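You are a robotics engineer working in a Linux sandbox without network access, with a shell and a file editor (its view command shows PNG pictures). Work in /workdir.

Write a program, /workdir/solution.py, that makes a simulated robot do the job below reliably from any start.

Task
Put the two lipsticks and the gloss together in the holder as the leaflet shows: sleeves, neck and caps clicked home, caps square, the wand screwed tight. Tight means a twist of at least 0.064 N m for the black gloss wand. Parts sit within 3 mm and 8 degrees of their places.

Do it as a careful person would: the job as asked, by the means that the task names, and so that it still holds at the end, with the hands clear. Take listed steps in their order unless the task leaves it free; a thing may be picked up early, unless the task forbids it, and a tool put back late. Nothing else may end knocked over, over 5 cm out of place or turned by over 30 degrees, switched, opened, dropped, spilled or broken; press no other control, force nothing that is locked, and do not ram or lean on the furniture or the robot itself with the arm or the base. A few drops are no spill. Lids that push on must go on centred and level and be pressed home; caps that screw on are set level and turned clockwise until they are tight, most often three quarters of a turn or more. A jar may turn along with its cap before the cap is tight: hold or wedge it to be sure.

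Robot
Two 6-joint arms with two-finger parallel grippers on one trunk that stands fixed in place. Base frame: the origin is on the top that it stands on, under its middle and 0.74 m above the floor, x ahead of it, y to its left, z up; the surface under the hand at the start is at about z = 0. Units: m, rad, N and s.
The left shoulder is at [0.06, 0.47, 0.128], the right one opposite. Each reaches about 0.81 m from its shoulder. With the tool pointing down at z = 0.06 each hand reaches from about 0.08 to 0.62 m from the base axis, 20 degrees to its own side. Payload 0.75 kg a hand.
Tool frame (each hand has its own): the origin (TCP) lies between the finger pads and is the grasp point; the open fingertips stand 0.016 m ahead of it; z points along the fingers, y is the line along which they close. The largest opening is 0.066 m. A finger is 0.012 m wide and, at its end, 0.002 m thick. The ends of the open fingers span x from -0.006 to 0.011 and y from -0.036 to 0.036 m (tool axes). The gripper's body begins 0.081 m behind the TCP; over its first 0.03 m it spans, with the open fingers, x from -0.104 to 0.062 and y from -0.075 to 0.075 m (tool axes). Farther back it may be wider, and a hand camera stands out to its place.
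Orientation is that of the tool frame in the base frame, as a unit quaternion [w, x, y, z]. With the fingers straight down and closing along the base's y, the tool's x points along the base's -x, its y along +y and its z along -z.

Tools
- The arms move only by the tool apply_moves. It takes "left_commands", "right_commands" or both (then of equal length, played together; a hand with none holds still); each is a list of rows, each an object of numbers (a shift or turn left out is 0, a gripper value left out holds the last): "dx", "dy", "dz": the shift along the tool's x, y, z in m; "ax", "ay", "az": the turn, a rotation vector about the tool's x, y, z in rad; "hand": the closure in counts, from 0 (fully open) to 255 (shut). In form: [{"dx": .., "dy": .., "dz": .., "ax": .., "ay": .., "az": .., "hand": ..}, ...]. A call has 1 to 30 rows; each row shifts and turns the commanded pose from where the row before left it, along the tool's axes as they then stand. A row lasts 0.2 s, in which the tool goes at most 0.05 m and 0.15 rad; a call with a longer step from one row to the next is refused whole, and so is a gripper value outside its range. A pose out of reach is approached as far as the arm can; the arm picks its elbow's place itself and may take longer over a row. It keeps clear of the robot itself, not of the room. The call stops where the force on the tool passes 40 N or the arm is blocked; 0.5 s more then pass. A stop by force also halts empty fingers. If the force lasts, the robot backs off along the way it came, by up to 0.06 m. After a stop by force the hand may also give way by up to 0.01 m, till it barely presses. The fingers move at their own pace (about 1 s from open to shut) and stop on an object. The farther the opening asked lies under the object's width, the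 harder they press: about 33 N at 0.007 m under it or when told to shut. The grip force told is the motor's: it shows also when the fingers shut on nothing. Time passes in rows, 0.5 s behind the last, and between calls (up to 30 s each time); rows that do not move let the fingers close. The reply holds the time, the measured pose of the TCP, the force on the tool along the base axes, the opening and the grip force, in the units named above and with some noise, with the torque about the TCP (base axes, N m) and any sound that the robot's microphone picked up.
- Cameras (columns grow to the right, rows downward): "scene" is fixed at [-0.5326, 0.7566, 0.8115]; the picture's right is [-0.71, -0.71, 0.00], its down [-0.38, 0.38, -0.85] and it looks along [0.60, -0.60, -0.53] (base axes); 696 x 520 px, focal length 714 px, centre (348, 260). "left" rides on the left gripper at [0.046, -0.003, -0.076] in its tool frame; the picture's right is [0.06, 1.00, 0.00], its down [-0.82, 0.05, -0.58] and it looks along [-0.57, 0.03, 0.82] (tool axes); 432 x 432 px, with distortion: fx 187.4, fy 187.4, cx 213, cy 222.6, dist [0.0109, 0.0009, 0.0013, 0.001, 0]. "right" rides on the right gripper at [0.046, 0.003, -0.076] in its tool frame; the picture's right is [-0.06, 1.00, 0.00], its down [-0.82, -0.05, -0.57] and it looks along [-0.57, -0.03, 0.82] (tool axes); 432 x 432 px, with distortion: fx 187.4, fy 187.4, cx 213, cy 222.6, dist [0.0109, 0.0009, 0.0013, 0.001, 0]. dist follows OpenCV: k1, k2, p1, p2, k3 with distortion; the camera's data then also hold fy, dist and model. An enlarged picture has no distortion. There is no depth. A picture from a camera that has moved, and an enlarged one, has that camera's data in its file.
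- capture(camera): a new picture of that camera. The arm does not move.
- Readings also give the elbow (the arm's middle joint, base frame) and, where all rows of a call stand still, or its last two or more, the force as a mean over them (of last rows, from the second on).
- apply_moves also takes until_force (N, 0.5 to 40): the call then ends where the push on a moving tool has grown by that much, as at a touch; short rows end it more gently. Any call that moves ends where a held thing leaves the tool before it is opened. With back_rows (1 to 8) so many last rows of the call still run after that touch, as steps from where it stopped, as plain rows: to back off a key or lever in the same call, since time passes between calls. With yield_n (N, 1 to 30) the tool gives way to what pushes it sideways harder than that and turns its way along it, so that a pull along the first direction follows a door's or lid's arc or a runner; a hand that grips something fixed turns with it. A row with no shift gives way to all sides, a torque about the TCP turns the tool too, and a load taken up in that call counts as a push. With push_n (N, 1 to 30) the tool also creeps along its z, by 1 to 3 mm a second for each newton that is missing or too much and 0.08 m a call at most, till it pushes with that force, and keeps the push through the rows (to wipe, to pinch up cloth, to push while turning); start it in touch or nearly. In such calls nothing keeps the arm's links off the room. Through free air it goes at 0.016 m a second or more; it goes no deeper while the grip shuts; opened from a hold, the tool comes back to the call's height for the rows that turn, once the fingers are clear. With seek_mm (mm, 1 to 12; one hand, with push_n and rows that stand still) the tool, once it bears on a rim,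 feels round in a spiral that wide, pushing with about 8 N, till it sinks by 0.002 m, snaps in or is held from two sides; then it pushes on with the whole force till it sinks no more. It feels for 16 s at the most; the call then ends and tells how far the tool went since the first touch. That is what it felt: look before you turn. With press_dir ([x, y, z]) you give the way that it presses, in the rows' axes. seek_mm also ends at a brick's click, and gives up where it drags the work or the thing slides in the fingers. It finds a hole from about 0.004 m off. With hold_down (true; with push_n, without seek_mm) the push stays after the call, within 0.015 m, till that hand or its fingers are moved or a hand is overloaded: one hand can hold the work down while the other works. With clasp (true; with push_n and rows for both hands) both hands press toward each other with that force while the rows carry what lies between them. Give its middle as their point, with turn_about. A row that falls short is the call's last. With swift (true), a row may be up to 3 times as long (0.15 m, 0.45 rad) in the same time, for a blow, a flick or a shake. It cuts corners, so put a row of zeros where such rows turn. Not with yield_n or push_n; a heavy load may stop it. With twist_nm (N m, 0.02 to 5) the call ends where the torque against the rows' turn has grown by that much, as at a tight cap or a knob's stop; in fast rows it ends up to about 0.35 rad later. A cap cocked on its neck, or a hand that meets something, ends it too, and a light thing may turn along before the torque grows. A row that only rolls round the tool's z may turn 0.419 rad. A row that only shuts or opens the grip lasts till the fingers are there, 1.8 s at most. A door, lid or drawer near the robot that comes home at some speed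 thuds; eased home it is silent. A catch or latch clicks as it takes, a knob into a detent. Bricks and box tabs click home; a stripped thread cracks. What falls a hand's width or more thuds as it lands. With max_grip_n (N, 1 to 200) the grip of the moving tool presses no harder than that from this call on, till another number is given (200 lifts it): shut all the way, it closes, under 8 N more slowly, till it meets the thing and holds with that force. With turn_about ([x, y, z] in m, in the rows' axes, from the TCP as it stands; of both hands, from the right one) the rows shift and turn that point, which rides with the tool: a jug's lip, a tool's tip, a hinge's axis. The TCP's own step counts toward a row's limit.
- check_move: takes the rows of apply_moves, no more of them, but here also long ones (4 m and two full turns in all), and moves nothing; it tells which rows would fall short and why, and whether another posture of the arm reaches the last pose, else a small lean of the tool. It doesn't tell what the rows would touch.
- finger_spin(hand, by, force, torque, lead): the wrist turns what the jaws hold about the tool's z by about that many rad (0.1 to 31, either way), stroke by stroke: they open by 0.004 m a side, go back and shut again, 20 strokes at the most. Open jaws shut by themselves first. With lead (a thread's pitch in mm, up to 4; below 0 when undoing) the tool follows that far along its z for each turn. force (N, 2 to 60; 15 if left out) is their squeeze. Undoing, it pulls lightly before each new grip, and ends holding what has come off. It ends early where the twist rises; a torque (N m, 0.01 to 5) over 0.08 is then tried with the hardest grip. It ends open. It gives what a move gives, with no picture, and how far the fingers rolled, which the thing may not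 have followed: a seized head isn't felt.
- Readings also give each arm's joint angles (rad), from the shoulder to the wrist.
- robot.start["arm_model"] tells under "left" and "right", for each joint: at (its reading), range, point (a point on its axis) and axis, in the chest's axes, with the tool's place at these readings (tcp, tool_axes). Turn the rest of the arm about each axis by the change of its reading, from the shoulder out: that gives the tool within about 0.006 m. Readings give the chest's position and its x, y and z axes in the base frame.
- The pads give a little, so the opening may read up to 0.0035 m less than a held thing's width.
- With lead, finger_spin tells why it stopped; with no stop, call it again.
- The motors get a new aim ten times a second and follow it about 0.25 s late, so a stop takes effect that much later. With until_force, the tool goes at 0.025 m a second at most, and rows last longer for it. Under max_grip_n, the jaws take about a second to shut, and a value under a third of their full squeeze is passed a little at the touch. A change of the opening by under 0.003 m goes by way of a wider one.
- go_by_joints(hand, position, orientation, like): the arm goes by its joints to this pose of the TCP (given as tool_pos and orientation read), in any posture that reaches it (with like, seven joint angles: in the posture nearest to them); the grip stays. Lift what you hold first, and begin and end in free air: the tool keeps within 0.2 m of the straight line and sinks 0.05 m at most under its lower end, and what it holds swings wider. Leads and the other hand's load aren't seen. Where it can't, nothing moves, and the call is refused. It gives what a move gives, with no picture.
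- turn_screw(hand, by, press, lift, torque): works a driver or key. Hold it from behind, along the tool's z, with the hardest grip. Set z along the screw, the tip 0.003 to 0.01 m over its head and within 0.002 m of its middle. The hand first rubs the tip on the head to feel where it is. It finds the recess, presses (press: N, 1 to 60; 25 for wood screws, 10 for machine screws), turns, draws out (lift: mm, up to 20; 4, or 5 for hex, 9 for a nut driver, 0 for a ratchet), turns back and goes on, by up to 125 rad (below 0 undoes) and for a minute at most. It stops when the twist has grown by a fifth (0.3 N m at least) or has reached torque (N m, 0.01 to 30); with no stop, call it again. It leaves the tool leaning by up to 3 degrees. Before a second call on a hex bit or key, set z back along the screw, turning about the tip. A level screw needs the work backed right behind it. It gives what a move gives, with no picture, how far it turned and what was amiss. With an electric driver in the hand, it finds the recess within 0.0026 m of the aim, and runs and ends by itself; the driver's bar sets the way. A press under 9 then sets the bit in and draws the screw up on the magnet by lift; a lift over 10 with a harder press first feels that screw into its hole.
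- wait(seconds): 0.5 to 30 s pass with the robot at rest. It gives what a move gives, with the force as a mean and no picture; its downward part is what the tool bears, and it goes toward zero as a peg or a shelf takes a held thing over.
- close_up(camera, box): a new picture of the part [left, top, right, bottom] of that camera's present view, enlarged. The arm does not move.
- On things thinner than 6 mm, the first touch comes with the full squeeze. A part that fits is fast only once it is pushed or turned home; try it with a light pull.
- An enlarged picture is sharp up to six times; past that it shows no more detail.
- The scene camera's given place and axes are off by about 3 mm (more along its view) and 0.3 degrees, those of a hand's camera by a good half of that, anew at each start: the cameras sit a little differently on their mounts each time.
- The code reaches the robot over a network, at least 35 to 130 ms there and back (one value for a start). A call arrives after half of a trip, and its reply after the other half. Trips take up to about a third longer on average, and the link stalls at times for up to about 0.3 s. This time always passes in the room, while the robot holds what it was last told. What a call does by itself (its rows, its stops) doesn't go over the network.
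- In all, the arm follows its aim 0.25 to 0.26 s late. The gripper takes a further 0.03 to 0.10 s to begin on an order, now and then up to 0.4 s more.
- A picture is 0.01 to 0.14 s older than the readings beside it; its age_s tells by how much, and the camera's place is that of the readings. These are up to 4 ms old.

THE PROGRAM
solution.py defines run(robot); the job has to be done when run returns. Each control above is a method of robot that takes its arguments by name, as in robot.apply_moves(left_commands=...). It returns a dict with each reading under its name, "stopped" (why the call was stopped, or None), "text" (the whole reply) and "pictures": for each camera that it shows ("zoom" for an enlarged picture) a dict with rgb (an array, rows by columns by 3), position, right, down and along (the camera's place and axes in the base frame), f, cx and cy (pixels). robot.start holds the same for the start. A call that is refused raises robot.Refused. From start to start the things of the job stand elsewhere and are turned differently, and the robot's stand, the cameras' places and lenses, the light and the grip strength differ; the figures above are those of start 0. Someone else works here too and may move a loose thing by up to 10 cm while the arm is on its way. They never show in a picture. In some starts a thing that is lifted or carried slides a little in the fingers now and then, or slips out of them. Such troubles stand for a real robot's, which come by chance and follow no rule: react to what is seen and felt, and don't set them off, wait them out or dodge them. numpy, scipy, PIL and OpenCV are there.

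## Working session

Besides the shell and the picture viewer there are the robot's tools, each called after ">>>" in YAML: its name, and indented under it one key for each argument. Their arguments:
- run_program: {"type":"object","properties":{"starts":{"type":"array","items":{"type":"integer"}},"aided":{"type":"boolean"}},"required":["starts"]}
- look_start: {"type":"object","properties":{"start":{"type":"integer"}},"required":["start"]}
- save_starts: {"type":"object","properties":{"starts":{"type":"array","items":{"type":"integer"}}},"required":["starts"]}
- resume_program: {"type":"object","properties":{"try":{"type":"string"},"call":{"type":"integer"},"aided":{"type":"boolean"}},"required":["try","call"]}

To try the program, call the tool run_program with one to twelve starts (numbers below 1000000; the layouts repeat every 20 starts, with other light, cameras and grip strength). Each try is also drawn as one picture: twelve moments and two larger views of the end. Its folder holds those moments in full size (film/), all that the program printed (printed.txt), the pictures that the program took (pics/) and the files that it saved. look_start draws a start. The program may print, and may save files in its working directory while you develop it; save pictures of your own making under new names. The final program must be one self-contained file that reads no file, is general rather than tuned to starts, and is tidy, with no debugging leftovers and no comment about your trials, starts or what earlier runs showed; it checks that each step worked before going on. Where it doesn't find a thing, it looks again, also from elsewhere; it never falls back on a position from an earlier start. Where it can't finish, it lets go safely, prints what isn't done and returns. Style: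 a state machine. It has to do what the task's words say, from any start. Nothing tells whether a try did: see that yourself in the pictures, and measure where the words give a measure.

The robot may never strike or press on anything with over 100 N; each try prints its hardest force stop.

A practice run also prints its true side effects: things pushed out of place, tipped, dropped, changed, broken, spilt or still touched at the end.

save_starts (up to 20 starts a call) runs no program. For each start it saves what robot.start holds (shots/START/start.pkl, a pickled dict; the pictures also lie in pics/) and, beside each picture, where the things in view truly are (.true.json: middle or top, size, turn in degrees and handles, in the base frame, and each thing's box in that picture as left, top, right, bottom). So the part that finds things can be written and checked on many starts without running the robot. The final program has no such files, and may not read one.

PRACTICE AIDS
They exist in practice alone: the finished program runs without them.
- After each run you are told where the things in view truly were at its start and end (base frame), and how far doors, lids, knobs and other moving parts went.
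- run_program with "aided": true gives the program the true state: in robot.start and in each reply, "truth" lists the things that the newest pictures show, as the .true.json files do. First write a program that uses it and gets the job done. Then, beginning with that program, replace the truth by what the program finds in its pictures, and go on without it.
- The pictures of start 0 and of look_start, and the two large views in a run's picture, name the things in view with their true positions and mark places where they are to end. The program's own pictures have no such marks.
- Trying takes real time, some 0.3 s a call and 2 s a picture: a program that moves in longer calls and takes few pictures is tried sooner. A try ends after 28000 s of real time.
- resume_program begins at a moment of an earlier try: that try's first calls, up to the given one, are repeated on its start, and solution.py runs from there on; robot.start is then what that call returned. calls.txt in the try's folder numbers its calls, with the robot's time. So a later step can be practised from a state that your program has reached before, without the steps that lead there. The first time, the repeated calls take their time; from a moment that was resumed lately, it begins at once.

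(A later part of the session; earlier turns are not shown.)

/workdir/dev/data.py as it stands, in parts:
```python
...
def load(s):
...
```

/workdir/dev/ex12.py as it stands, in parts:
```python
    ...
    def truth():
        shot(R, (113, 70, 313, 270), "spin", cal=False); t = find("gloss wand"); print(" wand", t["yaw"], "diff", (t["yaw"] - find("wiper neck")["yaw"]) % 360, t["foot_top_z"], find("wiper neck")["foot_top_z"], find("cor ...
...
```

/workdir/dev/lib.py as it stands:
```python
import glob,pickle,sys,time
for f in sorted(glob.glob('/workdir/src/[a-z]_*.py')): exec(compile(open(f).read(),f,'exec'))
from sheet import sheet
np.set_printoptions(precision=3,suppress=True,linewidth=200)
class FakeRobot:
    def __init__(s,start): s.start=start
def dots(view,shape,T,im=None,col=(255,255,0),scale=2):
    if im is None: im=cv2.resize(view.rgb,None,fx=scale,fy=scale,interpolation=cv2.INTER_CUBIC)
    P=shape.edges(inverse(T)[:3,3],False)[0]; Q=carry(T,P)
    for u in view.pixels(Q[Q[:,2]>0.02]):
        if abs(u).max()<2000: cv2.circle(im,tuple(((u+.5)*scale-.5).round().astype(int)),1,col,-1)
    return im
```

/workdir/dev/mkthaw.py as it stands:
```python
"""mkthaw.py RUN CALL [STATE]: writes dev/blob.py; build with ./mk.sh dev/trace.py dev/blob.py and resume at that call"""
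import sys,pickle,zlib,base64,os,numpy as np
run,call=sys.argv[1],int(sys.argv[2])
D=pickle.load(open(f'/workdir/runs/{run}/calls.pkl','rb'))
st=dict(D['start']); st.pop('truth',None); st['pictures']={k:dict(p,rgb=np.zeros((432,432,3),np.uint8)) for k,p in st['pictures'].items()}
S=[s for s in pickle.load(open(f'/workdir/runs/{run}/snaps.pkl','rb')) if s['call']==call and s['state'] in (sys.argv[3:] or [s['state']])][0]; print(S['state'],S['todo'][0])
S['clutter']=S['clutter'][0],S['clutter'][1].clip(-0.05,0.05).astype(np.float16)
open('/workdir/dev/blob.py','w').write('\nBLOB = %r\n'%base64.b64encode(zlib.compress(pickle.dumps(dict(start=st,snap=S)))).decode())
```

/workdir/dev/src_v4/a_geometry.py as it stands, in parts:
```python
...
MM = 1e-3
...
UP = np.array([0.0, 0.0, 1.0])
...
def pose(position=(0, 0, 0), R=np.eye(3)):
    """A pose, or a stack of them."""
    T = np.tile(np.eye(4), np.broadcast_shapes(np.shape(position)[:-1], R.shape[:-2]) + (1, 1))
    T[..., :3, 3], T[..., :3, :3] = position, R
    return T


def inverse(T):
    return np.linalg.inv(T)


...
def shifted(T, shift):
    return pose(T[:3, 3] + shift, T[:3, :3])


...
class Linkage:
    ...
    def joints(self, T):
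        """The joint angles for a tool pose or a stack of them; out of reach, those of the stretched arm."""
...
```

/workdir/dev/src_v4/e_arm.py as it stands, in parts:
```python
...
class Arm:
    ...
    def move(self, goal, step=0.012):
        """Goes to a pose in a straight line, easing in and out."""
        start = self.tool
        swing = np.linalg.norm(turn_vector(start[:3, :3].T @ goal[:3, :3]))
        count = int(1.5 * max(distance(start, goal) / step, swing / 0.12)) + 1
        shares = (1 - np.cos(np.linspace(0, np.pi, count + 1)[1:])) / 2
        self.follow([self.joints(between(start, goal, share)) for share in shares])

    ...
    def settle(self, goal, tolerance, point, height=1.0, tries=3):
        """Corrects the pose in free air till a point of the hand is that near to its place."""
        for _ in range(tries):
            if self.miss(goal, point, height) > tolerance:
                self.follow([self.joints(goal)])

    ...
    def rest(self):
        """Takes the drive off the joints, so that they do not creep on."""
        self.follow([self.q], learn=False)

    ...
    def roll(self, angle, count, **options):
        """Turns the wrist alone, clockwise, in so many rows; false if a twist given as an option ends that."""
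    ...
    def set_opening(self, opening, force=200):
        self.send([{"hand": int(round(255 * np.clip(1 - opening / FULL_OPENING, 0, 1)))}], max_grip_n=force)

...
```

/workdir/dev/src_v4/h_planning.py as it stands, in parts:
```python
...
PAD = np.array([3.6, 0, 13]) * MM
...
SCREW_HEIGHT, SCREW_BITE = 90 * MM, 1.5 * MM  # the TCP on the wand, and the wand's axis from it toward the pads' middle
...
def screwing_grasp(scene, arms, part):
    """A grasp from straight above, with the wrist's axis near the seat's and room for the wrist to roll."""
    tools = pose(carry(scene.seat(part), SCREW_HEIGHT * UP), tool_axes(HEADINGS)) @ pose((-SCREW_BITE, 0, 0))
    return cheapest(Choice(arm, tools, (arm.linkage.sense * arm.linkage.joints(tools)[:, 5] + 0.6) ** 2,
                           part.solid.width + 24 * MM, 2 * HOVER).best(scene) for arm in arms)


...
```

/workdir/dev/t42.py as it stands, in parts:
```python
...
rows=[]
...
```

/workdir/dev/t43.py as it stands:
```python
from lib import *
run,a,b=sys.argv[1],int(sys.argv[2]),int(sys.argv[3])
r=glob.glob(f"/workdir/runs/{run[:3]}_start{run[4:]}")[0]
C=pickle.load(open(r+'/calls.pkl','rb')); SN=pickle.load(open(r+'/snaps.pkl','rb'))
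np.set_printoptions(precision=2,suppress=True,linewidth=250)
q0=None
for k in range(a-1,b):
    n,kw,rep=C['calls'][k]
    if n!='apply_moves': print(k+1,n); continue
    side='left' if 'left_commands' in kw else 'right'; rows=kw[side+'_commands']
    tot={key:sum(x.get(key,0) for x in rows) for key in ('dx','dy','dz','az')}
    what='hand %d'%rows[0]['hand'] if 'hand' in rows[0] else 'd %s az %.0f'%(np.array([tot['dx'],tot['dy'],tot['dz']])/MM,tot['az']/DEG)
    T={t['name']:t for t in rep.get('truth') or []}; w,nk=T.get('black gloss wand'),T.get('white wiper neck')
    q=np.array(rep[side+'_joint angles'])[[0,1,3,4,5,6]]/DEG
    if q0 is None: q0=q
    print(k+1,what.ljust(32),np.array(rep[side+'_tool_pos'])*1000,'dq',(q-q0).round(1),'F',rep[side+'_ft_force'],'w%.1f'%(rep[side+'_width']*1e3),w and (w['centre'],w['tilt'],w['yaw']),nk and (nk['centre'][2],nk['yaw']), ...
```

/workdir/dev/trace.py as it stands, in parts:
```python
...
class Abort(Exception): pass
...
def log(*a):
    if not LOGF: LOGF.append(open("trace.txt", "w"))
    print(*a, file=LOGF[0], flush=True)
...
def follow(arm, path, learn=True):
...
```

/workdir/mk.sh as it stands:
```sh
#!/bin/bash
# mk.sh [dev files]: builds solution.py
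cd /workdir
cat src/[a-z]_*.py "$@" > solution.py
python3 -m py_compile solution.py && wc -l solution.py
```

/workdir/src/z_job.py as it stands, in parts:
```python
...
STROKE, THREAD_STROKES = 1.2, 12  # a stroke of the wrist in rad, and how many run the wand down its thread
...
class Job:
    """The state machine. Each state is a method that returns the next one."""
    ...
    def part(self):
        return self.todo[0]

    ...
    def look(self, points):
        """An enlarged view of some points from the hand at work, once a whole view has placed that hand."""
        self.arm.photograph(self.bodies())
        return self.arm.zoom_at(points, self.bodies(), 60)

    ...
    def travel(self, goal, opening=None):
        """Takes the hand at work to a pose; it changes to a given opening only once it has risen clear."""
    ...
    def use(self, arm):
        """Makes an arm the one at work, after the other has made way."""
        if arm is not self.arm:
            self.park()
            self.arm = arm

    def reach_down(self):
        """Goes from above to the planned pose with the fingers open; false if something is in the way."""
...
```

```bash
cd /workdir; cat > dev/exp_screw.py <<'EOF'


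# ---- experiment: strokes with the hand set off on purpose
CALL_LIMIT, TIME_LIMIT = 1300, 2400
def exp_screw(job):
    job.move = screwing_grasp(job.scene, job.arms, job.part)
    job.use(job.move.arm); job.travel(job.move.hover, job.move.opening); job.look(job.part.hull); job.reach_down()
    arm = job.arm
    centre = job.move.tool @ pose((SCREW_BITE, 0, 0))
    def tr():
        w, n = job.robot.truth["black gloss wand"], job.robot.truth["white wiper neck"]
        return np.array(w["centre"]) * 1000, w["tilt"], w["yaw"], n["centre"][2] * 1000, n["yaw"]
    def reseat():
        for lift in (3, 6, 9):
            goal = centre @ pose((-1.5 * MM, 0, 0))
            arm.settle(goal, 0.8 * MM, PAD, height=0.4); arm.rest(); arm.set_opening(0, 15)
            start = arm.tool
            for z in (lift / 2, lift, lift / 2, 0, -3, -6):
                arm.follow([arm.joints(shifted(start, z * MM * UP))], learn=False); b = tr()
                log("     reseat", lift, z, (arm.tool - start)[:3, 3] / MM, "wand", b[0], "neck z", b[3], job.sounds[-1:])
                if job.clicked: break
            arm.rest(); arm.set_opening(job.move.opening)
            if job.clicked: return
        raise Abort()
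    turned = [0]
    def one(o, squeeze, angle):
        goal = centre @ pose((-o[0] * MM, o[1] * MM, 0))
        arm.settle(goal, (0.7 if angle > 0 else 1.5) * MM, PAD, height=0.4); arm.rest()
        off = (inverse(centre) @ arm.tool)[:3, 3] / MM * (-1, 1, -1)
        arm.set_opening(0, squeeze); a = tr(); w = arm.opening
        n = len(job.sounds)
        arm.roll(angle, 4); b = tr()
        t = (a[2] - b[2] + 180) % 360 - 180; nt = (a[4] - b[4] + 180) % 360 - 180; turned[0] += t - nt
        log("  V" if angle > 0 else "  b", squeeze, "bite,y,up", off, "->", (inverse(centre) @ arm.tool)[:3, 3] / MM * (-1, 1, -1), "w%.1f %.1f" % (w / MM, arm.opening / MM), "wand", a[0], b[0], "t", b[1], "turned", t, "neck z", b[3], "turned", nt, "sum", turned[0], job.sounds[n:])
        arm.rest(); arm.set_opening(job.move.opening)
        arm.roll(-angle, 4)
        if job.sounds[-1:] == ["pop"]: reseat()
    def series(squeeze, offs):
        for o in offs: one(o, squeeze, STROKE)
        while turned[0] > 100: one((1, 0), 4, -STROKE)
    series(4, [(1.5, 0), (1.5, 1.5), (1.5, -1.5), (3, 0), (-1.5, 0), (3, 2), (3, -2), (3, 3), (3, -3)])
    series(15, [(0, 0), (0, 1), (0, -1), (-1.5, 0), (-2.5, 0), (0, 2), (0, -2), (1.5, 1), (1.5, -1)])
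    series(15, [(1.5, 2), (1.5, -2), (3, 0), (3, 1), (3, -1), (3, 2), (3, -2), (3, 3), (3, -3)])
    raise Abort()
Job.screw = exp_screw
EOF
python3 dev/mkthaw.py 045_start453 432 screw && ./mk.sh dev/trace.py dev/blob.py dev/exp_screw.py
```

```text
screw gloss wand
2340 solution.py
```

>>> resume_program:
  try: "045_start453"
  call: 432
  aided: true

```text
start 453: the program ran to its end; ended at 774 s after 208 calls; force stops 0; side effects: none; picture: runs/048_start453/film.png
truly, at the start (base frame, m): garnet lipstick case middle [0.207, -0.025, 0.02], turned -39.0 degrees; garnet lipstick bullet middle [0.138, -0.038, 0.018], turned -73.0 degrees; petal lipstick case middle [0.436, 0.011, 0.012], turned -66.0 degrees; petal lipstick bullet middle [0.223, 0.075, 0.026], turned -167.0 degrees; coral gloss tube middle [0.276, -0.199, 0.041], turned -79.0 degrees; gold twist sleeve middle [0.161, -0.084, 0.024], turned -179.0 degrees; garnet lipstick cap middle [0.247, 0.329, 0.026], turned -146.0 degrees; silver twist sleeve middle [0.378, -0.036, 0.032], turned -55.0 degrees; petal lipstick cap middle [0.15, 0.141, 0.026], turned 120.0 degrees; white wiper neck middle [0.183, 0.085, 0.019], turned -53.0 degrees; black gloss wand middle [0.38, -0.225, 0.06], turned 90.0 degrees; steel lipstick holder middle [0.29, -0.01, 0.019], turned -90.0 degrees; green work board middle [0.3, -0.01, 0.035], turned -90.0 degrees; lip set leaflet middle [0.565, -0.01, 0.133], turned -90.0 degrees; white wash cloth middle [0.255, -0.442, 0.019]
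truly, at the end (base frame, m): garnet lipstick case middle [0.29, 0.048, 0.03], turned 0.0 degrees; garnet lipstick bullet middle [0.358, 0.015, 0.014], turned 66.0 degrees; petal lipstick case middle [0.29, -0.01, 0.03], turned 90.0 degrees; petal lipstick bullet middle [0.289, -0.01, 0.07], turned -114.0 degrees; coral gloss tube middle [0.29, -0.068, 0.051], turned -90.0 degrees; garnet lipstick cap middle [0.29, 0.048, 0.069], turned -92.0 degrees; silver twist sleeve middle [0.29, -0.01, 0.048], turned -94.0 degrees; petal lipstick cap middle [0.29, -0.009, 0.069], turned -179.0 degrees; white wiper neck middle [0.29, -0.068, 0.087], turned 149.0 degrees; black gloss wand middle [0.29, -0.068, 0.08], turned 16.0 degrees; steel lipstick holder middle [0.29, -0.01, 0.019], turned -90.0 degrees; green work board middle [0.3, -0.01, 0.035], turned -90.0 degrees; lip set leaflet middle [0.565, -0.01, 0.133], turned -90.0 degrees; white wash cloth middle [0.255, -0.442, 0.019]
abort
```

```bash
cd /workdir; grep -v "settle" runs/048_start453/trace.txt | cut -c1-220
```

```text
        travel 0 [-0.6  0.6 -5.2] [  1.   -1.2 -79.5]
        travel 15 [ 0.7  0.4 -3. ] [-0.1  0.2 -0.4]
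        move 7 [ 0.2  0.1 -0.2] [-0.3 -0.1 -0.2]
  V 4 bite,y,up [ 1.6  0.2 -0.5] -> [ 1.5 -0.1  0.1] w18.7 18.7 wand [291. -67.  82.] [290. -67.  82.] t 1 turned 67.0 neck z 88.0 turned 2.0 sum 65.0 []
  V 4 bite,y,up [1.8 1.6 1.2] -> [1.8 0.6 1.4] w18.1 18.0 wand [289. -68.  82.] [289. -67.  82.] t 1 turned 68.0 neck z 88.0 turned 0.0 sum 133.0 []
  V 4 bite,y,up [ 2.2 -1.5  2.1] -> [ 1.7 -2.1  2.1] w17.7 17.7 wand [291. -68.  82.] [290. -68.  82.] t 0 turned 67.0 neck z 88.0 turned 2.0 sum 198.0 []
  V 4 bite,y,up [ 3.5 -0.1 -1.1] -> [ 2.4 -1.  -1.2] w18.1 18.1 wand [290. -68.  81.] [289. -67.  81.] t 1 turned 68.0 neck z 87.0 turned 0.0 sum 266.0 []
  V 4 bite,y,up [-1.2 -1.   2.4] -> [-1.  -1.9  3.8] w18.4 18.4 wand [292. -68.  81.] [292. -68.  81.] t 2 turned 68.0 neck z 88.0 turned 1.0 sum 333.0 []
  V 4 bite,y,up [ 1.7  1.7 -0.2] -> [2.1 1.  0.5] w18.0 18.0 wand [289. -68.  81.] [289. -67.  81.] t 1 turned 69.0 neck z 88.0 turned 1.0 sum 401.0 []
  V 4 bite,y,up [ 3.  -2.3 -0.4] -> [ 3.3 -3.2  0.7] w18.3 18.3 wand [292. -68.  80.] [290. -67.  80.] t 1 turned 67.0 neck z 88.0 turned 1.0 sum 467.0 []
  V 4 bite,y,up [4.2 1.9 2.3] -> [3.3 1.6 2.2] w18.2 18.4 wand [289. -68.  80.] [287. -67.  80.] t 3 turned 68.0 neck z 88.0 turned 0.0 sum 535.0 []
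  V 4 bite,y,up [ 2.5 -2.   0.6] -> [ 2.8 -2.8  1.7] w18.2 18.2 wand [292. -69.  80.] [290. -67.  80.] t 1 turned 68.0 neck z 88.0 turned 2.0 sum 601.0 []
  b 4 bite,y,up [0.8 0.1 0.6] -> [0.7 0.4 1.2] w18.2 18.2 wand [290. -68.  79.] [291. -68.  79.] t 1 turned -68.0 neck z 87.0 turned -4.0 sum 537.0 []
  b 4 bite,y,up [0.9 0.5 0.5] -> [0.5 1.3 0.7] w18.6 18.6 wand [290. -68.  79.] [290. -68.  80.] t 0 turned -68.0 neck z 87.0 turned -1.0 sum 470.0 []
  b 4 bite,y,up [ 0.5  0.  -1.6] -> [ 0.4  0.5 -1.2] w18.1 18.1 wand [290. -68.  80.] [290. -68.  80.] t 0 turned -68.0 neck z 87.0 turned -1.0 sum 403.0 []
  b 4 bite,y,up [-0.2  0.6 -0.6] -> [-0.3  0.5 -0.1] w18.0 18.0 wand [290. -68.  80.] [290. -68.  80.] t 0 turned -67.0 neck z 87.0 turned 0.0 sum 336.0 []
  b 4 bite,y,up [ 0.9  0.  -0.1] -> [1.  0.6 0.1] w18.4 18.4 wand [290. -68.  80.] [290. -68.  81.] t 1 turned -68.0 neck z 87.0 turned -1.0 sum 269.0 []
  b 4 bite,y,up [1.  0.9 0.4] -> [1.3 1.5 0.7] w18.1 18.1 wand [290. -68.  81.] [290. -67.  81.] t 0 turned -68.0 neck z 87.0 turned -1.0 sum 202.0 []
  b 4 bite,y,up [ 1.7 -0.1  0.1] -> [1.  0.7 0. ] w18.1 18.1 wand [290. -68.  81.] [291. -68.  81.] t 1 turned -68.0 neck z 87.0 turned -1.0 sum 135.0 []
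  b 4 bite,y,up [0.8 0.6 0.2] -> [0.5 0.8 0.5] w17.8 17.8 wand [290. -68.  82.] [290. -68.  82.] t 0 turned -68.0 neck z 87.0 turned -1.0 sum 68.0 []
  V 15 bite,y,up [-0.3  0.5  0.3] -> [-0.2  0.6  0.4] w17.8 17.8 wand [290. -68.  82.] [290. -68.  82.] t 0 turned 68.0 neck z 88.0 turned 5.0 sum 131.0 []
  V 15 bite,y,up [-0.4  0.7  0.4] -> [-0.3  0.9  0.5] w17.8 17.8 wand [290. -68.  82.] [290. -68.  82.] t 0 turned 68.0 neck z 88.0 turned 1.0 sum 198.0 []
  V 15 bite,y,up [-1.  -1.  -1.2] -> [-0.4 -0.7  0.1] w17.9 17.9 wand [291. -68.  81.] [291. -68.  82.] t 1 turned 68.0 neck z 88.0 turned 0.0 sum 266.0 []
  V 15 bite,y,up [-2.1 -0.5 -0.1] -> [-2.   0.8 -0.4] w17.6 17.6 wand [291. -68.  81.] [291. -69.  81.] t 1 turned 68.0 neck z 87.0 turned 1.0 sum 333.0 []
   #168 apply_moves stopped: None heard: pop
  V 15 bite,y,up [-3.9  1.1  0.2] -> [-3.1  1.9  0.4] w17.3 17.1 wand [290. -68.  80.] [292. -69.  80.] t 1 turned 67.0 neck z 87.0 turned 1.0 sum 399.0 ['pop']
     reseat 3 1.5 [ 0.2 -0.2  3.1] wand [291. -69.  83.] neck z 90.0 ['pop']
     reseat 3 3 [ 0.1 -0.3  3.3] wand [291. -69.  83.] neck z 91.0 ['pop']
     reseat 3 1.5 [ 0.4 -0.   2.2] wand [291. -68.  82.] neck z 89.0 ['pop']
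     reseat 3 0 [0.5 0.2 2.2] wand [291. -68.  82.] neck z 89.0 ['pop']
     reseat 3 -3 [ 0.2  0.6 -0.6] wand [291. -67.  80.] neck z 87.0 ['pop']
     reseat 3 -6 [ 0.6  1.9 -0.8] wand [291. -67.  79.] neck z 87.0 ['pop']
     reseat 6 3.0 [-0.3 -0.4  2.9] wand [290. -68.  83.] neck z 90.0 ['pop']
     reseat 6 6 [-0.2 -0.   7.9] wand [291. -67.  88.] neck z 95.0 ['pop']
     reseat 6 3.0 [ 0.2 -0.   3.5] wand [291. -68.  83.] neck z 90.0 ['pop']
     reseat 6 0 [0.2 0.7 1. ] wand [291. -67.  81.] neck z 88.0 ['pop']
     reseat 6 -3 [0.1 0.9 0.8] wand [291. -67.  81.] neck z 88.0 ['pop']
     reseat 6 -6 [ 0.5  1.7 -0.7] wand [291. -66.  80.] neck z 87.0 ['pop']
     reseat 9 4.5 [-1.2 -1.5  3.1] wand [289. -69.  83.] neck z 90.0 ['pop']
     reseat 9 9 [-1.1 -1.2  6.7] wand [289. -69.  87.] neck z 94.0 ['pop']
     reseat 9 4.5 [-0.4 -0.8  3.4] wand [290. -69.  83.] neck z 90.0 ['pop']
     reseat 9 0 [-0.1 -0.2 -0.3] wand [290. -68.  80.] neck z 87.0 ['pop']
     reseat 9 -3 [ 0.5  0.7 -0.8] wand [291. -67.  79.] neck z 87.0 ['pop']
     reseat 9 -6 [ 0.8  1.4 -0.6] wand [291. -67.  79.] neck z 87.0 ['pop']
ABORT
END garnet case [-0.1 -0.  -0. ] 0 0.0
END petal case [-0.1 -0.  -0. ] 0 90.0
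END gloss tube [-0.1 -0.  -0. ] 0 -90.0
END gold sleeve [-0.1 -0.   0. ] 0 -118.0
END silver sleeve [-0.1 -0.   0. ] 0 -94.0
END garnet bullet [ 68.  -32.9 -56. ] 90 66.0
END petal bullet [-1.1 -0.   0. ] 0 -114.0
END garnet cap [-0.1 -0.   1.5] 0 -92.0
END petal cap [-0.1  1.   1.5] 0 -179.0
END wiper neck [-0.1 -0.   0. ] 0 149.0
END gloss wand [-0.1 -0.  -2. ] 0 16.0
calls 208 cpu 2.248773098
```

```bash
cd /workdir/dev; python3 t43.py 045/453 484 520 | cut -c1-250; python3 - <<'EOF'
import pickle
C=pickle.load(open('/workdir/runs/045_start453/calls.pkl','rb'))
for k,(n,kw,r) in enumerate(C['calls'][440:],441):
    if n=='apply_moves':
        side='left' if 'left_commands' in kw else 'right'; rows=kw[side+'_commands']
        if set(rows[-1])=={'az'}: print(k,rows[-1], r[side+'_ft_torque'], r['stopped'])
EOF
```

```text
484 d [0. 0. 0.] az -69              [295.9 -67.3 127.8] dq [0. 0. 0. 0. 0. 0.] F [2.4, 3.3, -0.4] w42.8 ([0.29, -0.068, 0.079], 0, -125.0) (0.087, 151.0) 
485 d [-0.47  2.11  9.13] az -0      [293.8 -67.1 127.1] dq [ 0.2  0.1  0.   0.1  0.3 -0.3] F [-2.3, -5.0, 0.1] w42.8 ([0.29, -0.068, 0.079], 0, -125.0) (0.087, 151.0) 
486 d [ 1.01 -2.44 -1.9 ] az 0       [294.2 -68.  126.5] dq [ 0.   0.2 -0.1  0.3  0.5 -0.3] F [-5.7, -8.9, -1.9] w42.8 ([0.29, -0.068, 0.079], 0, -125.0) (0.087, 151.0) 
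487 d [ 0.47  1.2  -6.69] az -0      [294.1 -68.3 126.8] dq [ 0.   0.2 -0.1  0.3  0.6 -0.3] F [-1.6, -3.7, -4.0] w42.8 ([0.29, -0.068, 0.079], 0, -125.0) (0.087, 151.0) 
488 hand 255                         [294.6 -68.  127. ] dq [ 0.   0.2 -0.1  0.2  0.5 -0.3] F [1.2, 2.0, 0.6] w17.7 ([0.291, -0.068, 0.079], 1, -125.0) (0.087, 151.0) 
489 d [0. 0. 0.] az 69               [295.5 -68.4 126.5] dq [ 0.   0.2  0.   0.1  0.4 67.7] F [1.6, 1.9, -0.2] w17.7 ([0.29, -0.067, 0.079], 0, 167.0) (0.087, 150.0) 
490 hand 89                          [295.5 -68.5 126.6] dq [ 0.   0.2  0.   0.1  0.4 68.3] F [0.4, 0.9, -2.2] w42.7 ([0.29, -0.068, 0.079], 0, 167.0) (0.087, 151.0) 
491 d [0. 0. 0.] az -69              [294.8 -68.8 127. ] dq [ 0.   0.2 -0.1  0.2  0.7  0.3] F [-1.0, -1.4, -2.9] w42.7 ([0.29, -0.068, 0.079], 0, 167.0) (0.087, 151.0) 
492 d [ 0.85 -0.58 -0.44] az 1       [294.4 -69.4 127. ] dq [ 0.   0.2 -0.1  0.2  0.9  0.1] F [-3.5, -5.5, -4.5] w42.7 ([0.29, -0.068, 0.079], 0, 167.0) (0.087, 151.0) 
493 hand 255                         [295.3 -69.7 127.7] dq [-0.1  0.2 -0.2  0.   0.9  0.4] F [1.5, 2.4, -0.2] w17.6 ([0.291, -0.068, 0.079], 1, 168.0) (0.088, 151.0) 
494 d [0. 0. 0.] az 69               [295.1 -70.  127.9] dq [-0.1  0.2 -0.2  0.2  1.  68.7] F [-1.2, -3.1, 0.0] w17.6 ([0.291, -0.068, 0.08], 1, 99.0) (0.088, 150.0) 
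495 hand 89                          [295.4 -69.8 128. ] dq [-0.1  0.2 -0.2  0.1  0.9 69.1] F [0.7, 3.4, 0.5] w42.6 ([0.29, -0.068, 0.078], 0, 100.0) (0.087, 151.0) 
496 d [0. 0. 0.] az -70              [295.5 -69.5 128.6] dq [-0.1  0.2 -0.4  0.1  1.   0. ] F [-0.8, -2.9, -1.7] w42.6 ([0.29, -0.068, 0.078], 0, 100.0) (0.087, 151.0) 
497 d [-0.69  1.97  3.24] az -0      [296.  -68.3 128.6] dq [-0.1  0.2 -0.3  0.1  0.6 -0.5] F [3.8, 5.8, 2.9] w42.6 ([0.29, -0.068, 0.078], 0, 100.0) (0.087, 151.0) 
498 d [-0.14  1.29  5.39] az 0       [294.6 -68.7 126.4] dq [-0.1  0.2  0.1  0.3  0.4 -0.4] F [0.6, 2.2, 3.3] w42.6 ([0.29, -0.068, 0.078], 0, 100.0) (0.087, 151.0) 
499 d [ 0.57 -2.38 -7.99] az 0       [294.4 -68.8 126.3] dq [-0.1  0.2  0.1  0.3  0.4 -0.4] F [-1.5, -2.5, -2.0] w42.6 ([0.29, -0.068, 0.078], 0, 100.0) (0.087, 151.0) 
500 hand 255                         [294.4 -68.7 126.6] dq [-0.1  0.2  0.   0.3  0.5 -0.4] F [-1.2, -2.5, 0.2] w17.5 ([0.29, -0.068, 0.079], 0, 100.0) (0.087, 151.0) 
501 d [0. 0. 0.] az 69               [294.6 -68.9 126.6] dq [-0.1  0.1  0.   0.3  0.5 68. ] F [5.0, 6.2, 1.6] w17.6 ([0.29, -0.068, 0.079], 0, 37.0) (0.088, 131.0) 
502 hand 89                          [294.5 -69.  126.7] dq [-0.1  0.1  0.   0.3  0.5 68.5] F [0.1, 0.2, -1.5] w42.5 ([0.29, -0.068, 0.078], 0, 37.0) (0.087, 131.0) 
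503 d [0. 0. 0.] az -69              [294.1 -69.2 127. ] dq [-0.1  0.1  0.   0.3  0.7  0. ] F [-0.9, -3.5, -1.6] w42.5 ([0.29, -0.068, 0.078], 0, 37.0) (0.087, 131.0) 
504 d [ 0.5   0.51 -0.59] az 1       [294.1 -69.4 127.1] dq [-0.1  0.1  0.   0.3  0.8 -0.1] F [-2.0, -3.1, -2.6] w42.5 ([0.29, -0.068, 0.078], 0, 37.0) (0.087, 131.0) 
505 hand 255                         [293.9 -69.7 127.5] dq [-0.1  0.1 -0.1  0.3  1.  -0.1] F [-2.1, -4.6, -0.3] w17.6 ([0.29, -0.068, 0.078], 0, 37.0) (0.087, 131.0) 
506 d [0. 0. 0.] az 69               [293.4 -69.9 127.6] dq [-0.1  0.1 -0.1  0.5  1.1 68.5] F [0.2, -1.2, -1.1] w17.6 ([0.29, -0.068, 0.078], 0, -1.0) (0.087, 93.0) 
507 hand 89                          [293.7 -69.7 127.7] dq [-0.1  0.1 -0.1  0.4  1.  68.7] F [0.3, 1.3, -0.7] w42.6 ([0.29, -0.068, 0.078], 0, -1.0) (0.087, 93.0) 
508 d [0. 0. 0.] az -69              [294.7 -69.5 128. ] dq [-0.1  0.1 -0.1  0.3  0.8  0.4] F [-0.2, 0.2, -1.2] w42.6 ([0.29, -0.068, 0.078], 0, -1.0) (0.087, 93.0) 
509 d [-1.7   0.66  7.98] az -1      [295.4 -69.4 128. ] dq [-0.1  0.1 -0.1  0.   0.7 -0.3] F [-1.4, -5.1, 1.5] w42.6 ([0.29, -0.068, 0.078], 0, -1.0) (0.087, 93.0) 
510 d [-1.71  0.23  1.25] az 0       [294.9 -68.9 126.3] dq [ 0.   0.3 -0.1  0.   0.7 -0.3] F [-4.0, -8.3, -0.1] w42.6 ([0.29, -0.068, 0.078], 0, -1.0) (0.087, 93.0) 
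511 d [ 2.52 -1.35 -8.77] az 0       [294.4 -69.2 126.3] dq [ 0.1  0.3 -0.2  0.   0.9 -0.3] F [-3.2, -4.5, -4.6] w42.6 ([0.29, -0.068, 0.078], 0, -1.0) (0.087, 93.0) 
512 hand 255                         [295.2 -69.3 126.5] dq [ 0.   0.3 -0.2 -0.1  0.8 -0.3] F [3.6, 6.3, 1.3] w17.8 ([0.291, -0.068, 0.078], 1, 0.0) (0.087, 94.0) 
513 d [0. 0. 0.] az 69               [294.7 -68.9 126.6] dq [ 0.   0.3 -0.2  0.1  0.8  5.9] F [-1.2, -1.2, 0.2] w17.7 ([0.291, -0.068, 0.078], 1, -2.0) (0.087, 90.0) 
514 hand 89                          [294.5 -69.3 126.8] dq [ 0.   0.3 -0.2  0.1  0.9  4.7] F [-4.1, -6.8, -3.1] w43.0 ([0.29, -0.068, 0.078], 0, -2.0) (0.087, 91.0) 
515 d [0. 0. 0.] az -5               [295.3 -69.1 126.7] dq [ 0.   0.3 -0.2  0.   0.7  0.1] F [-0.3, -0.6, -0.8] w43.0 ([0.29, -0.068, 0.078], 0, -2.0) (0.087, 91.0) 
516 d [-1.7   0.84 -3.91] az -1      [295.4 -67.5 126.2] dq [ 0.   0.3 -0.1  0.1  0.3 -1.1] F [4.3, 7.0, 1.6] w43.0 ([0.29, -0.068, 0.078], 0, -2.0) (0.087, 91.0) 
517 d [ 2.67  0.58 -5.21] az 1       [295.3 -68.2 126.2] dq [ 0.   0.3 -0.1  0.1  0.4 -0.7] F [6.9, 11.4, -1.4] w43.0 ([0.29, -0.068, 0.078], 0, -2.0) (0.087, 91.0) 
518 d [-1.29 -1.64  8.98] az -0      [295.  -68.2 125.1] dq [ 0.   0.3  0.2  0.1  0.1 -0.6] F [4.5, 7.9, 2.7] w43.0 ([0.29, -0.068, 0.078], 0, -2.0) (0.087, 91.0) 
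519 hand 255                         [294.8 -68.4 124.8] dq [ 0.   0.3  0.2  0.1  0.1 -0.6] F [4.0, 6.3, 2.9] w18.0 ([0.291, -0.068, 0.078], 1, -2.0) (0.087, 90.0) 
520 d [0. 0. 0.] az 69               [294.9 -68.7 124.9] dq [ 0.   0.3  0.2  0.   0.2 67.2] F [1.8, 4.4, 1.8] w17.9 ([0.29, -0.068, 0.078], 0, -42.0) (0.087, 52.0) 
443 {'az': 0.3} [-0.11, -0.04, -0.01] None
445 {'az': np.float64(-0.2972890819267072)} [-0.07, 0.09, -0.02] None
449 {'az': 0.3} [-0.36, 0.11, 0.03] None
451 {'az': np.float64(-0.30101073883776314)} [0.2, -0.13, 0.02] None
454 {'az': 0.3} [-0.01, -0.12, 0.03] None
456 {'az': np.float64(-0.29868156761660314)} [-0.23, 0.15, -0.03] None
460 {'az': 0.3} [-0.13, -0.1, 0.04] None
462 {'az': np.float64(-0.29892664552735104)} [0.2, -0.13, 0.03] None
465 {'az': 0.3} [-0.33, 0.13, -0.01] None
467 {'az': np.float64(-0.3013978089327751)} [-0.23, 0.14, -0.02] None
471 {'az': 0.3} [-0.08, -0.04, 0.04] None
473 {'az': np.float64(-0.29883606407174895)} [-0.18, 0.08, -0.05] None
477 {'az': 0.3} [-0.37, 0.13, 0.01] None
479 {'az': np.float64(-0.30034986661558843)} [-0.08, 0.05, -0.02] None
482 {'az': 0.3} [0.11, -0.16, 0.0] None
484 {'az': np.float64(-0.2994165478316053)} [0.06, 0.0, -0.04] None
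489 {'az': 0.3} [0.09, -0.18, 0.04] None
491 {'az': np.float64(-0.29981220918600127)} [0.05, -0.06, 0.01] None
494 {'az': 0.3} [-0.01, 0.1, 0.02] None
496 {'az': np.float64(-0.3032744176299844)} [0.09, -0.07, 0.01] None
501 {'az': 0.3} [-0.11, -0.01, 0.07] None
503 {'az': np.float64(-0.3005793063859949)} [-0.07, 0.05, 0.01] None
506 {'az': 0.3} [0.0, 0.09, 0.06] None
508 {'az': np.float64(-0.30111170951580357)} [-0.03, -0.02, 0.02] None
513 {'az': 0.19999999999999998} [0.02, -0.03, -0.03] stopped in row 3 (right hand): the torque grew by the amount asked; the commanded pose is now the measured one
515 {'az': np.float64(-0.02205699702121791)} [0.14, -0.12, -0.07] None
520 {'az': 0.3} [-0.32, 0.02, 0.07] None
522 {'az': np.float64(-0.29700141653708795)} [0.0, -0.05, 0.0] None
```

```bash
cd /workdir; grep -n "twist_nm\|finger_spin" dev/*.py dev/src_v[123]/*.py | cut -c1-230; grep -l "twist_nm" runs/*/solution.py | head -20
```

```text
dev/ex24.py:23:        try: roll([step] * n, 255, max_grip_n=15, **({"twist_nm": twist} if twist else {}))
dev/ex8.py:12:        r = robot.finger_spin(hand="right", by=1.5, force=15, torque=0.08, lead=2); R.read(r)
dev/ex9.py:13:    r = robot.finger_spin(hand="right", by=2.5, force=20, torque=0.08, lead=2); R.read(r); R.aim = R.q.copy(); state("finger_spin"); truth()
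dev/ex9.py:18:        R.send([{"az": step}] * n, twist_nm=tw); state("step %.2f twist %.3f" % (step, tw)); truth()
dev/j1.py:19:            if (r['stopped'] or name=='finger_spin') and (rows or kw.get('hand')==h): cmd[h]=a.linkage.tool(a.q); out.append(None)
dev/src_v1/e_arm.py:140:        self.read(self.robot.finger_spin(hand=self.name, by=angle, force=20, torque=torque, lead=pitch))
dev/src_v2/e_arm.py:142:        self.read(self.robot.finger_spin(hand=self.name, by=angle, force=20, torque=torque, lead=pitch))
dev/src_v3/z_job.py:253:        resists = not self.stroke(twist_nm=TIGHT)
runs/016_start9/solution.py
runs/017_start9/solution.py
runs/022_start9/solution.py
runs/033_start222/solution.py
runs/034_start220/solution.py
runs/034_start221/solution.py
runs/034_start226/solution.py
runs/034_start227/solution.py
runs/035_start241/solution.py
runs/036_start242/solution.py
runs/036_start248/solution.py
runs/036_start249/solution.py
runs/036_start250/solution.py
runs/037_start251/solution.py
runs/037_start253/solution.py
runs/037_start262/solution.py
runs/037_start268/solution.py
runs/037_start269/solution.py
runs/037_start270/solution.py
runs/038_start300/solution.py
```

```bash
cd /workdir; cat dev/ex24.py dev/ex9.py; for r in 016 017 022; do echo == $r; cat runs/${r}_start9/printed.txt | cut -c1-230 | tail -40; ls runs/${r}_start9; done
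```

```text
def run(robot):
    job = thaw(robot)
    try: body(job)
    except Exception: print(traceback.format_exc()[-700:])
    done(job)
def body(job):
    part = job.part; move = screwing_grasp(job.scene, job.arms, part); arm = move.arm; job.use(arm, move.opening); job.move = move
    def roll(steps, hand=None, **kw):
        rows = ([] if hand is None else [{"hand": hand}]) + [{"az": a} for a in steps]
        arm.aim = arm.aim + (0, 0, 0, 0, 0, arm.linkage.sense * sum(steps)); arm.send(rows, **kw)
        return (arm.aim[5] - arm.reply[arm.name + "_joint angles"][6]) * arm.linkage.sense
    def say(tag, lag):
        T = move.tool; s = peek(job); w, n = (job.robot.truth[k]["yaw"] for k in ("black gloss wand", "white wiper neck"))
        print(tag, "lag %.3f" % (lag * 10.4), "Tz", arm.reply[arm.name + "_ft_torque"][2], (arm.tool[:3, 3] - T[:3, 3]) / MM, "w %.1f" % (arm.opening / MM), arm.sounds, "diff", (w - n) % 360, s[:30], s[-28:])
    job.travel(move.hover); refind(job.scene, part, [job.look(part.hull), job.watch(part.hull)])
    R = move.tool[:3, :3]; move.tool = pose(carry(part.socket, (part.solid.length - 12 * MM) * UP) - R @ (0.5 * MM, 0, 16 * MM), R)
    job.reach_down(move); arm.settle(move.tool, 0.5 * MM, PAD); arm.rest()
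    OPEN = int(255 * (1 - 27 / 66)); F = [0.35] * 4 + [0.07, 0.03]; Bk = [-0.375] * 4
    q0 = arm.q[5]
    def stroke(step, twist):
        before, aim = arm.q.copy(), arm.aim.copy(); n = int(round(1.2 / step)); stop = ""
        try: roll([step] * n, 255, max_grip_n=15, **({"twist_nm": twist} if twist else {}))
        except Stopped as e: stop = re.search(r"row \d+", str(e))[0]
        peek(job); w, nk = (job.robot.truth[k]["yaw"] for k in ("black gloss wand", "white wiper neck"))
        print("step %.1f twist %.3f" % (step, twist), stop, "rolled %.2f" % (arm.q[5] - before[5]), "diff %d neck %d" % ((w - nk) % 360, nk), (arm.tool[:3, 3] - move.tool[:3, 3]) / MM, arm.sounds)
        arm.set_opening(0.027)
        if stop: arm.send(arm.rows_to(aim))
        else: roll([-0.4] * 3)
    for step, twist in [(0.3, 0.064), (0.3, 0.08), (0.2, 0.064), (0.2, 0.08), (0.4, 0.08), (0.1, 0.064)] + [(0.3, 0)] * 7: stroke(step, twist)
    for step in (0.1, 0.2, 0.3):
        for twist in (0.064, 0.08, 0.1, 0.13): stroke(step, twist)
    stroke(0.3, 0)
    arm.rest(); arm.set_opening(move.opening); arm.move(move.hover)
def run(robot):
    cal, arms, G = thaw(robot, BLOB); R = arms["right"]; R.aim = R.q.copy(); L = arms["left"]
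    def state(tag):
        r = R.reply
        print(tag, "q6 %.1f" % (R.q[5] / DEG), "Tz", r["right_ft_torque"][2], "Fz", r["right_ft_force"][2], "z %.1f" % (R.tool[2, 3] / MM), "w %.1f" % (R.opening / MM), [l for l in r["text"].split("\n") if not l.startswith(("left", "right", "time", "chest", "stop"))] or "", (r["stopped"] or "")[:150], end=" ")
    def roll(a):
        R.send(R.rows_to(R.aim + [0, 0, 0, 0, 0, a * DEG]))
    def truth():
        shot(R, (113, 70, 313, 270), "spin", cal=False); t = find("gloss wand"); print("   wand", t["yaw"], "diff", (t["yaw"] - find("wiper neck")["yaw"]) % 360, "tube", find("coral tube")["yaw"])
    def regrip():
        R.set_opening(0.028); roll(-120 - R.aim[5] / DEG); R.set_opening(0, max_grip_n=200)
    regrip()
    r = robot.finger_spin(hand="right", by=2.5, force=20, torque=0.08, lead=2); R.read(r); R.aim = R.q.copy(); state("finger_spin"); truth()
    for step, tw in ((0.1, 0.03), (0.1, 0.064), (0.2, 0.064), (0.4, 0.064), (0.4, 0.1), (0.4, 0.15)):
        regrip()
        n = int(2.0 / step)
        R.aim[5] += n * step
        R.send([{"az": step}] * n, twist_nm=tw); state("step %.2f twist %.3f" % (step, tw)); truth()
    R.set_opening(0.028); go(R, shifted(R.tool, (0, 0, 0.05)), 0.02); park(R)
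    P = pocket(cal, -1) + (0, 0, 0.06)
    R0 = tool_axes(-60 * DEG, 50 * DEG); cam = pose((0, 0, 0), R0) @ L.camera_in_tool
    travel(L, pose(P - 0.17 * (about_z(-60 * DEG) @ np.array([1, 0, -0.1])) - cam[:3, 3], R0), 0.13)
    peek(L, P, "side", 36); peek(L, P, "side", 80)
    save()
== 016
shut q6 -120.0 Tz -0.01 Fz 0.2 z 120.8 w 17.4      wand 151.0 diff 304.0 tube 179.0
twist 0.030 q6 -96.0 Tz 0.01 Fz 0.6 z 120.9 w 17.4      wand 128.0 diff 282.0 tube 178.0
twist 0.030 q6 -72.3 Tz 0.06 Fz 0.1 z 121.0 w 17.4      wand 104.0 diff 263.0 tube 178.0
twist 0.045 q6 -48.4 Tz 0.06 Fz 0.7 z 121.0 w 17.4      wand 80.0 diff 259.0 tube 178.0
twist 0.064 q6 -24.1 Tz 0.03 Fz 0.7 z 120.9 w 17.4      wand 56.0 diff 259.0 tube 178.0
twist 0.080 q6 -0.1 Tz 0.11 Fz 2.8 z 120.4 w 17.4      wand 32.0 diff 258.0 tube 178.0
twist 0.100 q6 23.4 Tz 0.06 Fz 2.8 z 120.7 w 17.4      wand 9.0 diff 258.0 tube 178.0
twist 0.150 q6 47.3 Tz 0.1 Fz 2.0 z 120.6 w 17.4      wand -15.0 diff 258.0 tube 178.0
shut q6 -119.7 Tz 0.0 Fz 4.1 z 120.6 w 17.4      wand -14.0 diff 258.0 tube 179.0
pressed q6 -119.7 Tz 0.01 Fz 16.9 z 119.8 w 17.4      wand -14.0 diff 258.0 tube 179.0
twist 0.045 q6 -96.3 Tz 0.09 Fz 8.5 z 119.9 w 17.4      wand -37.0 diff 258.0 tube 178.0
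twist 0.064 q6 -72.3 Tz 0.07 Fz 12.3 z 119.8 w 17.4      wand -61.0 diff 258.0 tube 178.0
twist 0.080 q6 -48.3 Tz 0.07 Fz 15.4 z 119.8 w 17.4      wand -85.0 diff 258.0 tube 178.0
twist 0.100 q6 -23.9 Tz 0.09 Fz 13.5 z 120.1 w 17.4      wand -110.0 diff 257.0 tube 178.0
twist 0.150 q6 -0.3 Tz 0.13 Fz 15.2 z 120.1 w 17.4      wand -133.0 diff 258.0 tube 178.0
shut q6 -119.7 Tz -0.01 Fz -0.3 z 124.2 w 17.4      wand -132.0 diff 258.0 tube 179.0
pressed q6 -119.7 Tz 0.04 Fz 18.2 z 123.2 w 17.4      wand -132.0 diff 258.0 tube 179.0
twist 0.045 q6 -96.7 Tz 0.07 Fz 13.0 z 123.2 w 17.4      wand -155.0 diff 258.0 tube 178.0
twist 0.064 q6 -72.5 Tz 0.09 Fz 19.0 z 123.1 w 17.4      wand -180.0 diff 257.0 tube 178.0
twist 0.080 q6 -48.6 Tz 0.04 Fz 12.0 z 123.1 w 17.3      wand 156.0 diff 257.0 tube 178.0
twist 0.100 q6 -24.4 Tz 0.04 Fz 15.4 z 123.0 w 17.3      wand 132.0 diff 258.0 tube 178.0
twist 0.150 q6 -0.6 Tz 0.09 Fz 19.2 z 122.9 w 17.3      wand 108.0 diff 257.0 tube 178.0
calls.txt
film
film.png
pics
printed.txt
solution.py
== 017
finger_spin q6 -31.0 Tz 0.07 Fz 2.1 z 121.1 w 28.8 ['fingers rolled: 1.134', 'strokes: 2'] the twist at the wrist rose to the torque asked for    wand 87.0 diff 256.0 tube -180.0
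step 0.10 twist 0.030 q6 -112.2 Tz -0.02 Fz 0.0 z 121.3 w 17.5  stopped in row 3 (right hand): the torque grew by the amount asked; the commanded pose is now the measured one    wand 80.0 diff 254.0 tube -180.0
step 0.10 twist 0.064 q6 -77.7 Tz -0.01 Fz 0.7 z 121.6 w 17.4  stopped in row 10 (right hand): the torque grew by the amount asked; the commanded pose is now the measured one    wand 37.0 diff 249.0 tube -178.0
step 0.20 twist 0.064 q6 -76.2 Tz -0.09 Fz -0.2 z 121.8 w 17.3  stopped in row 6 (right hand): the torque grew by the amount asked; the commanded pose is now the measured one    wand -2.0 diff 245.0 tube -178.0
step 0.40 twist 0.064 q6 -105.3 Tz -0.06 Fz 0.1 z 122.1 w 17.2 ['heard: pop'] stopped in row 3 (right hand): the torque grew by the amount asked; the commanded pose is now the measured one    wand 0.0 diff 253.0 tube -178.0
step 0.40 twist 0.100 q6 -8.1 Tz 0.07 Fz 2.9 z 122.3 w 17.6      wand -114.0 diff 253.0 tube 179.0
step 0.40 twist 0.150 q6 -8.3 Tz 0.03 Fz -0.1 z 121.8 w 17.6      wand 132.0 diff 253.0 tube 179.0
calls.txt
film
film.png
log.pkl
pics
printed.txt
solution.py
== 022
finger_spin 0.08 q6 24 Tz -0.03 Fz 1.2 z 123.3 ['fingers rolled: 1.728', 'strokes: 3'] the twist at the wrist rose to the torque asked for  wand 51.0 diff 242.0 [0.034, 0.122]
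finger_spin 0.08 q6 -49 Tz 0.01 Fz 1.3 z 123.7 ['fingers rolled: 0.436', 'strokes: 2'] the twist at the wrist rose to the torque asked for  wand 27.0 diff 241.0 [0.034, 0.122]
finger_spin 0.10 q6 108 Tz 0.07 Fz 0.0 z 124.0 ['fingers rolled: 2.531', 'strokes: 7'] the arm has no room for the strokes  wand -109.0 diff 242.0 [0.034, 0.123]
finger_spin 0.15 q6 71 Tz 0.01 Fz -3.0 z 121.2 ['fingers rolled: 3.002', 'strokes: 2']   wand 98.0 diff 241.0 [0.034, 0.122]
step 0.05 twist 0.064 push 0 q6 -15 Tz 0.03 Fz -0.3 z 123.4 ['heard: pop']   wand 13.0 diff 242.0 [0.035, 0.124]
step 0.10 twist 0.080 push 0 q6 14 Tz 0.03 Fz 0.8 z 119.1    wand -100.0 diff 241.0 [0.035, 0.123]
step 0.10 twist 0.064 push 4 q6 14 Tz 0.07 Fz 2.8 z 117.9    wand 148.0 diff 241.0 [0.034, 0.122]
step 0.20 twist 0.100 push 4 q6 14 Tz 0.1 Fz 8.3 z 120.5    wand 34.0 diff 241.0 [0.034, 0.122]
step 0.20 twist 0.080 push 4 q6 14 Tz 0.07 Fz 9.9 z 121.5    wand -80.0 diff 241.0 [0.034, 0.122]
step 0.30 twist 0.100 push 4 q6 3 Tz 0.1 Fz 8.4 z 120.2    wand 177.0 diff 241.0 [0.034, 0.122]
step 0.40 twist 0.120 push 4 q6 14 Tz 0.02 Fz 1.1 z 119.5    wand 64.0 diff 242.0 [0.034, 0.122]
step 0.40 twist 0.100 push 4 q6 14 Tz 0.09 Fz 10.8 z 121.0    wand -50.0 diff 241.0 [0.034, 0.122]
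step 0.40 twist 0.300 push 4 q6 14 Tz 0.06 Fz 3.5 z 120.2    wand -164.0 diff 241.0 [0.034, 0.122]
 wand -164.0 diff 241.0 [0.034, 0.122]
calls.txt
film
film.png
pics
printed.txt
solution.py
```

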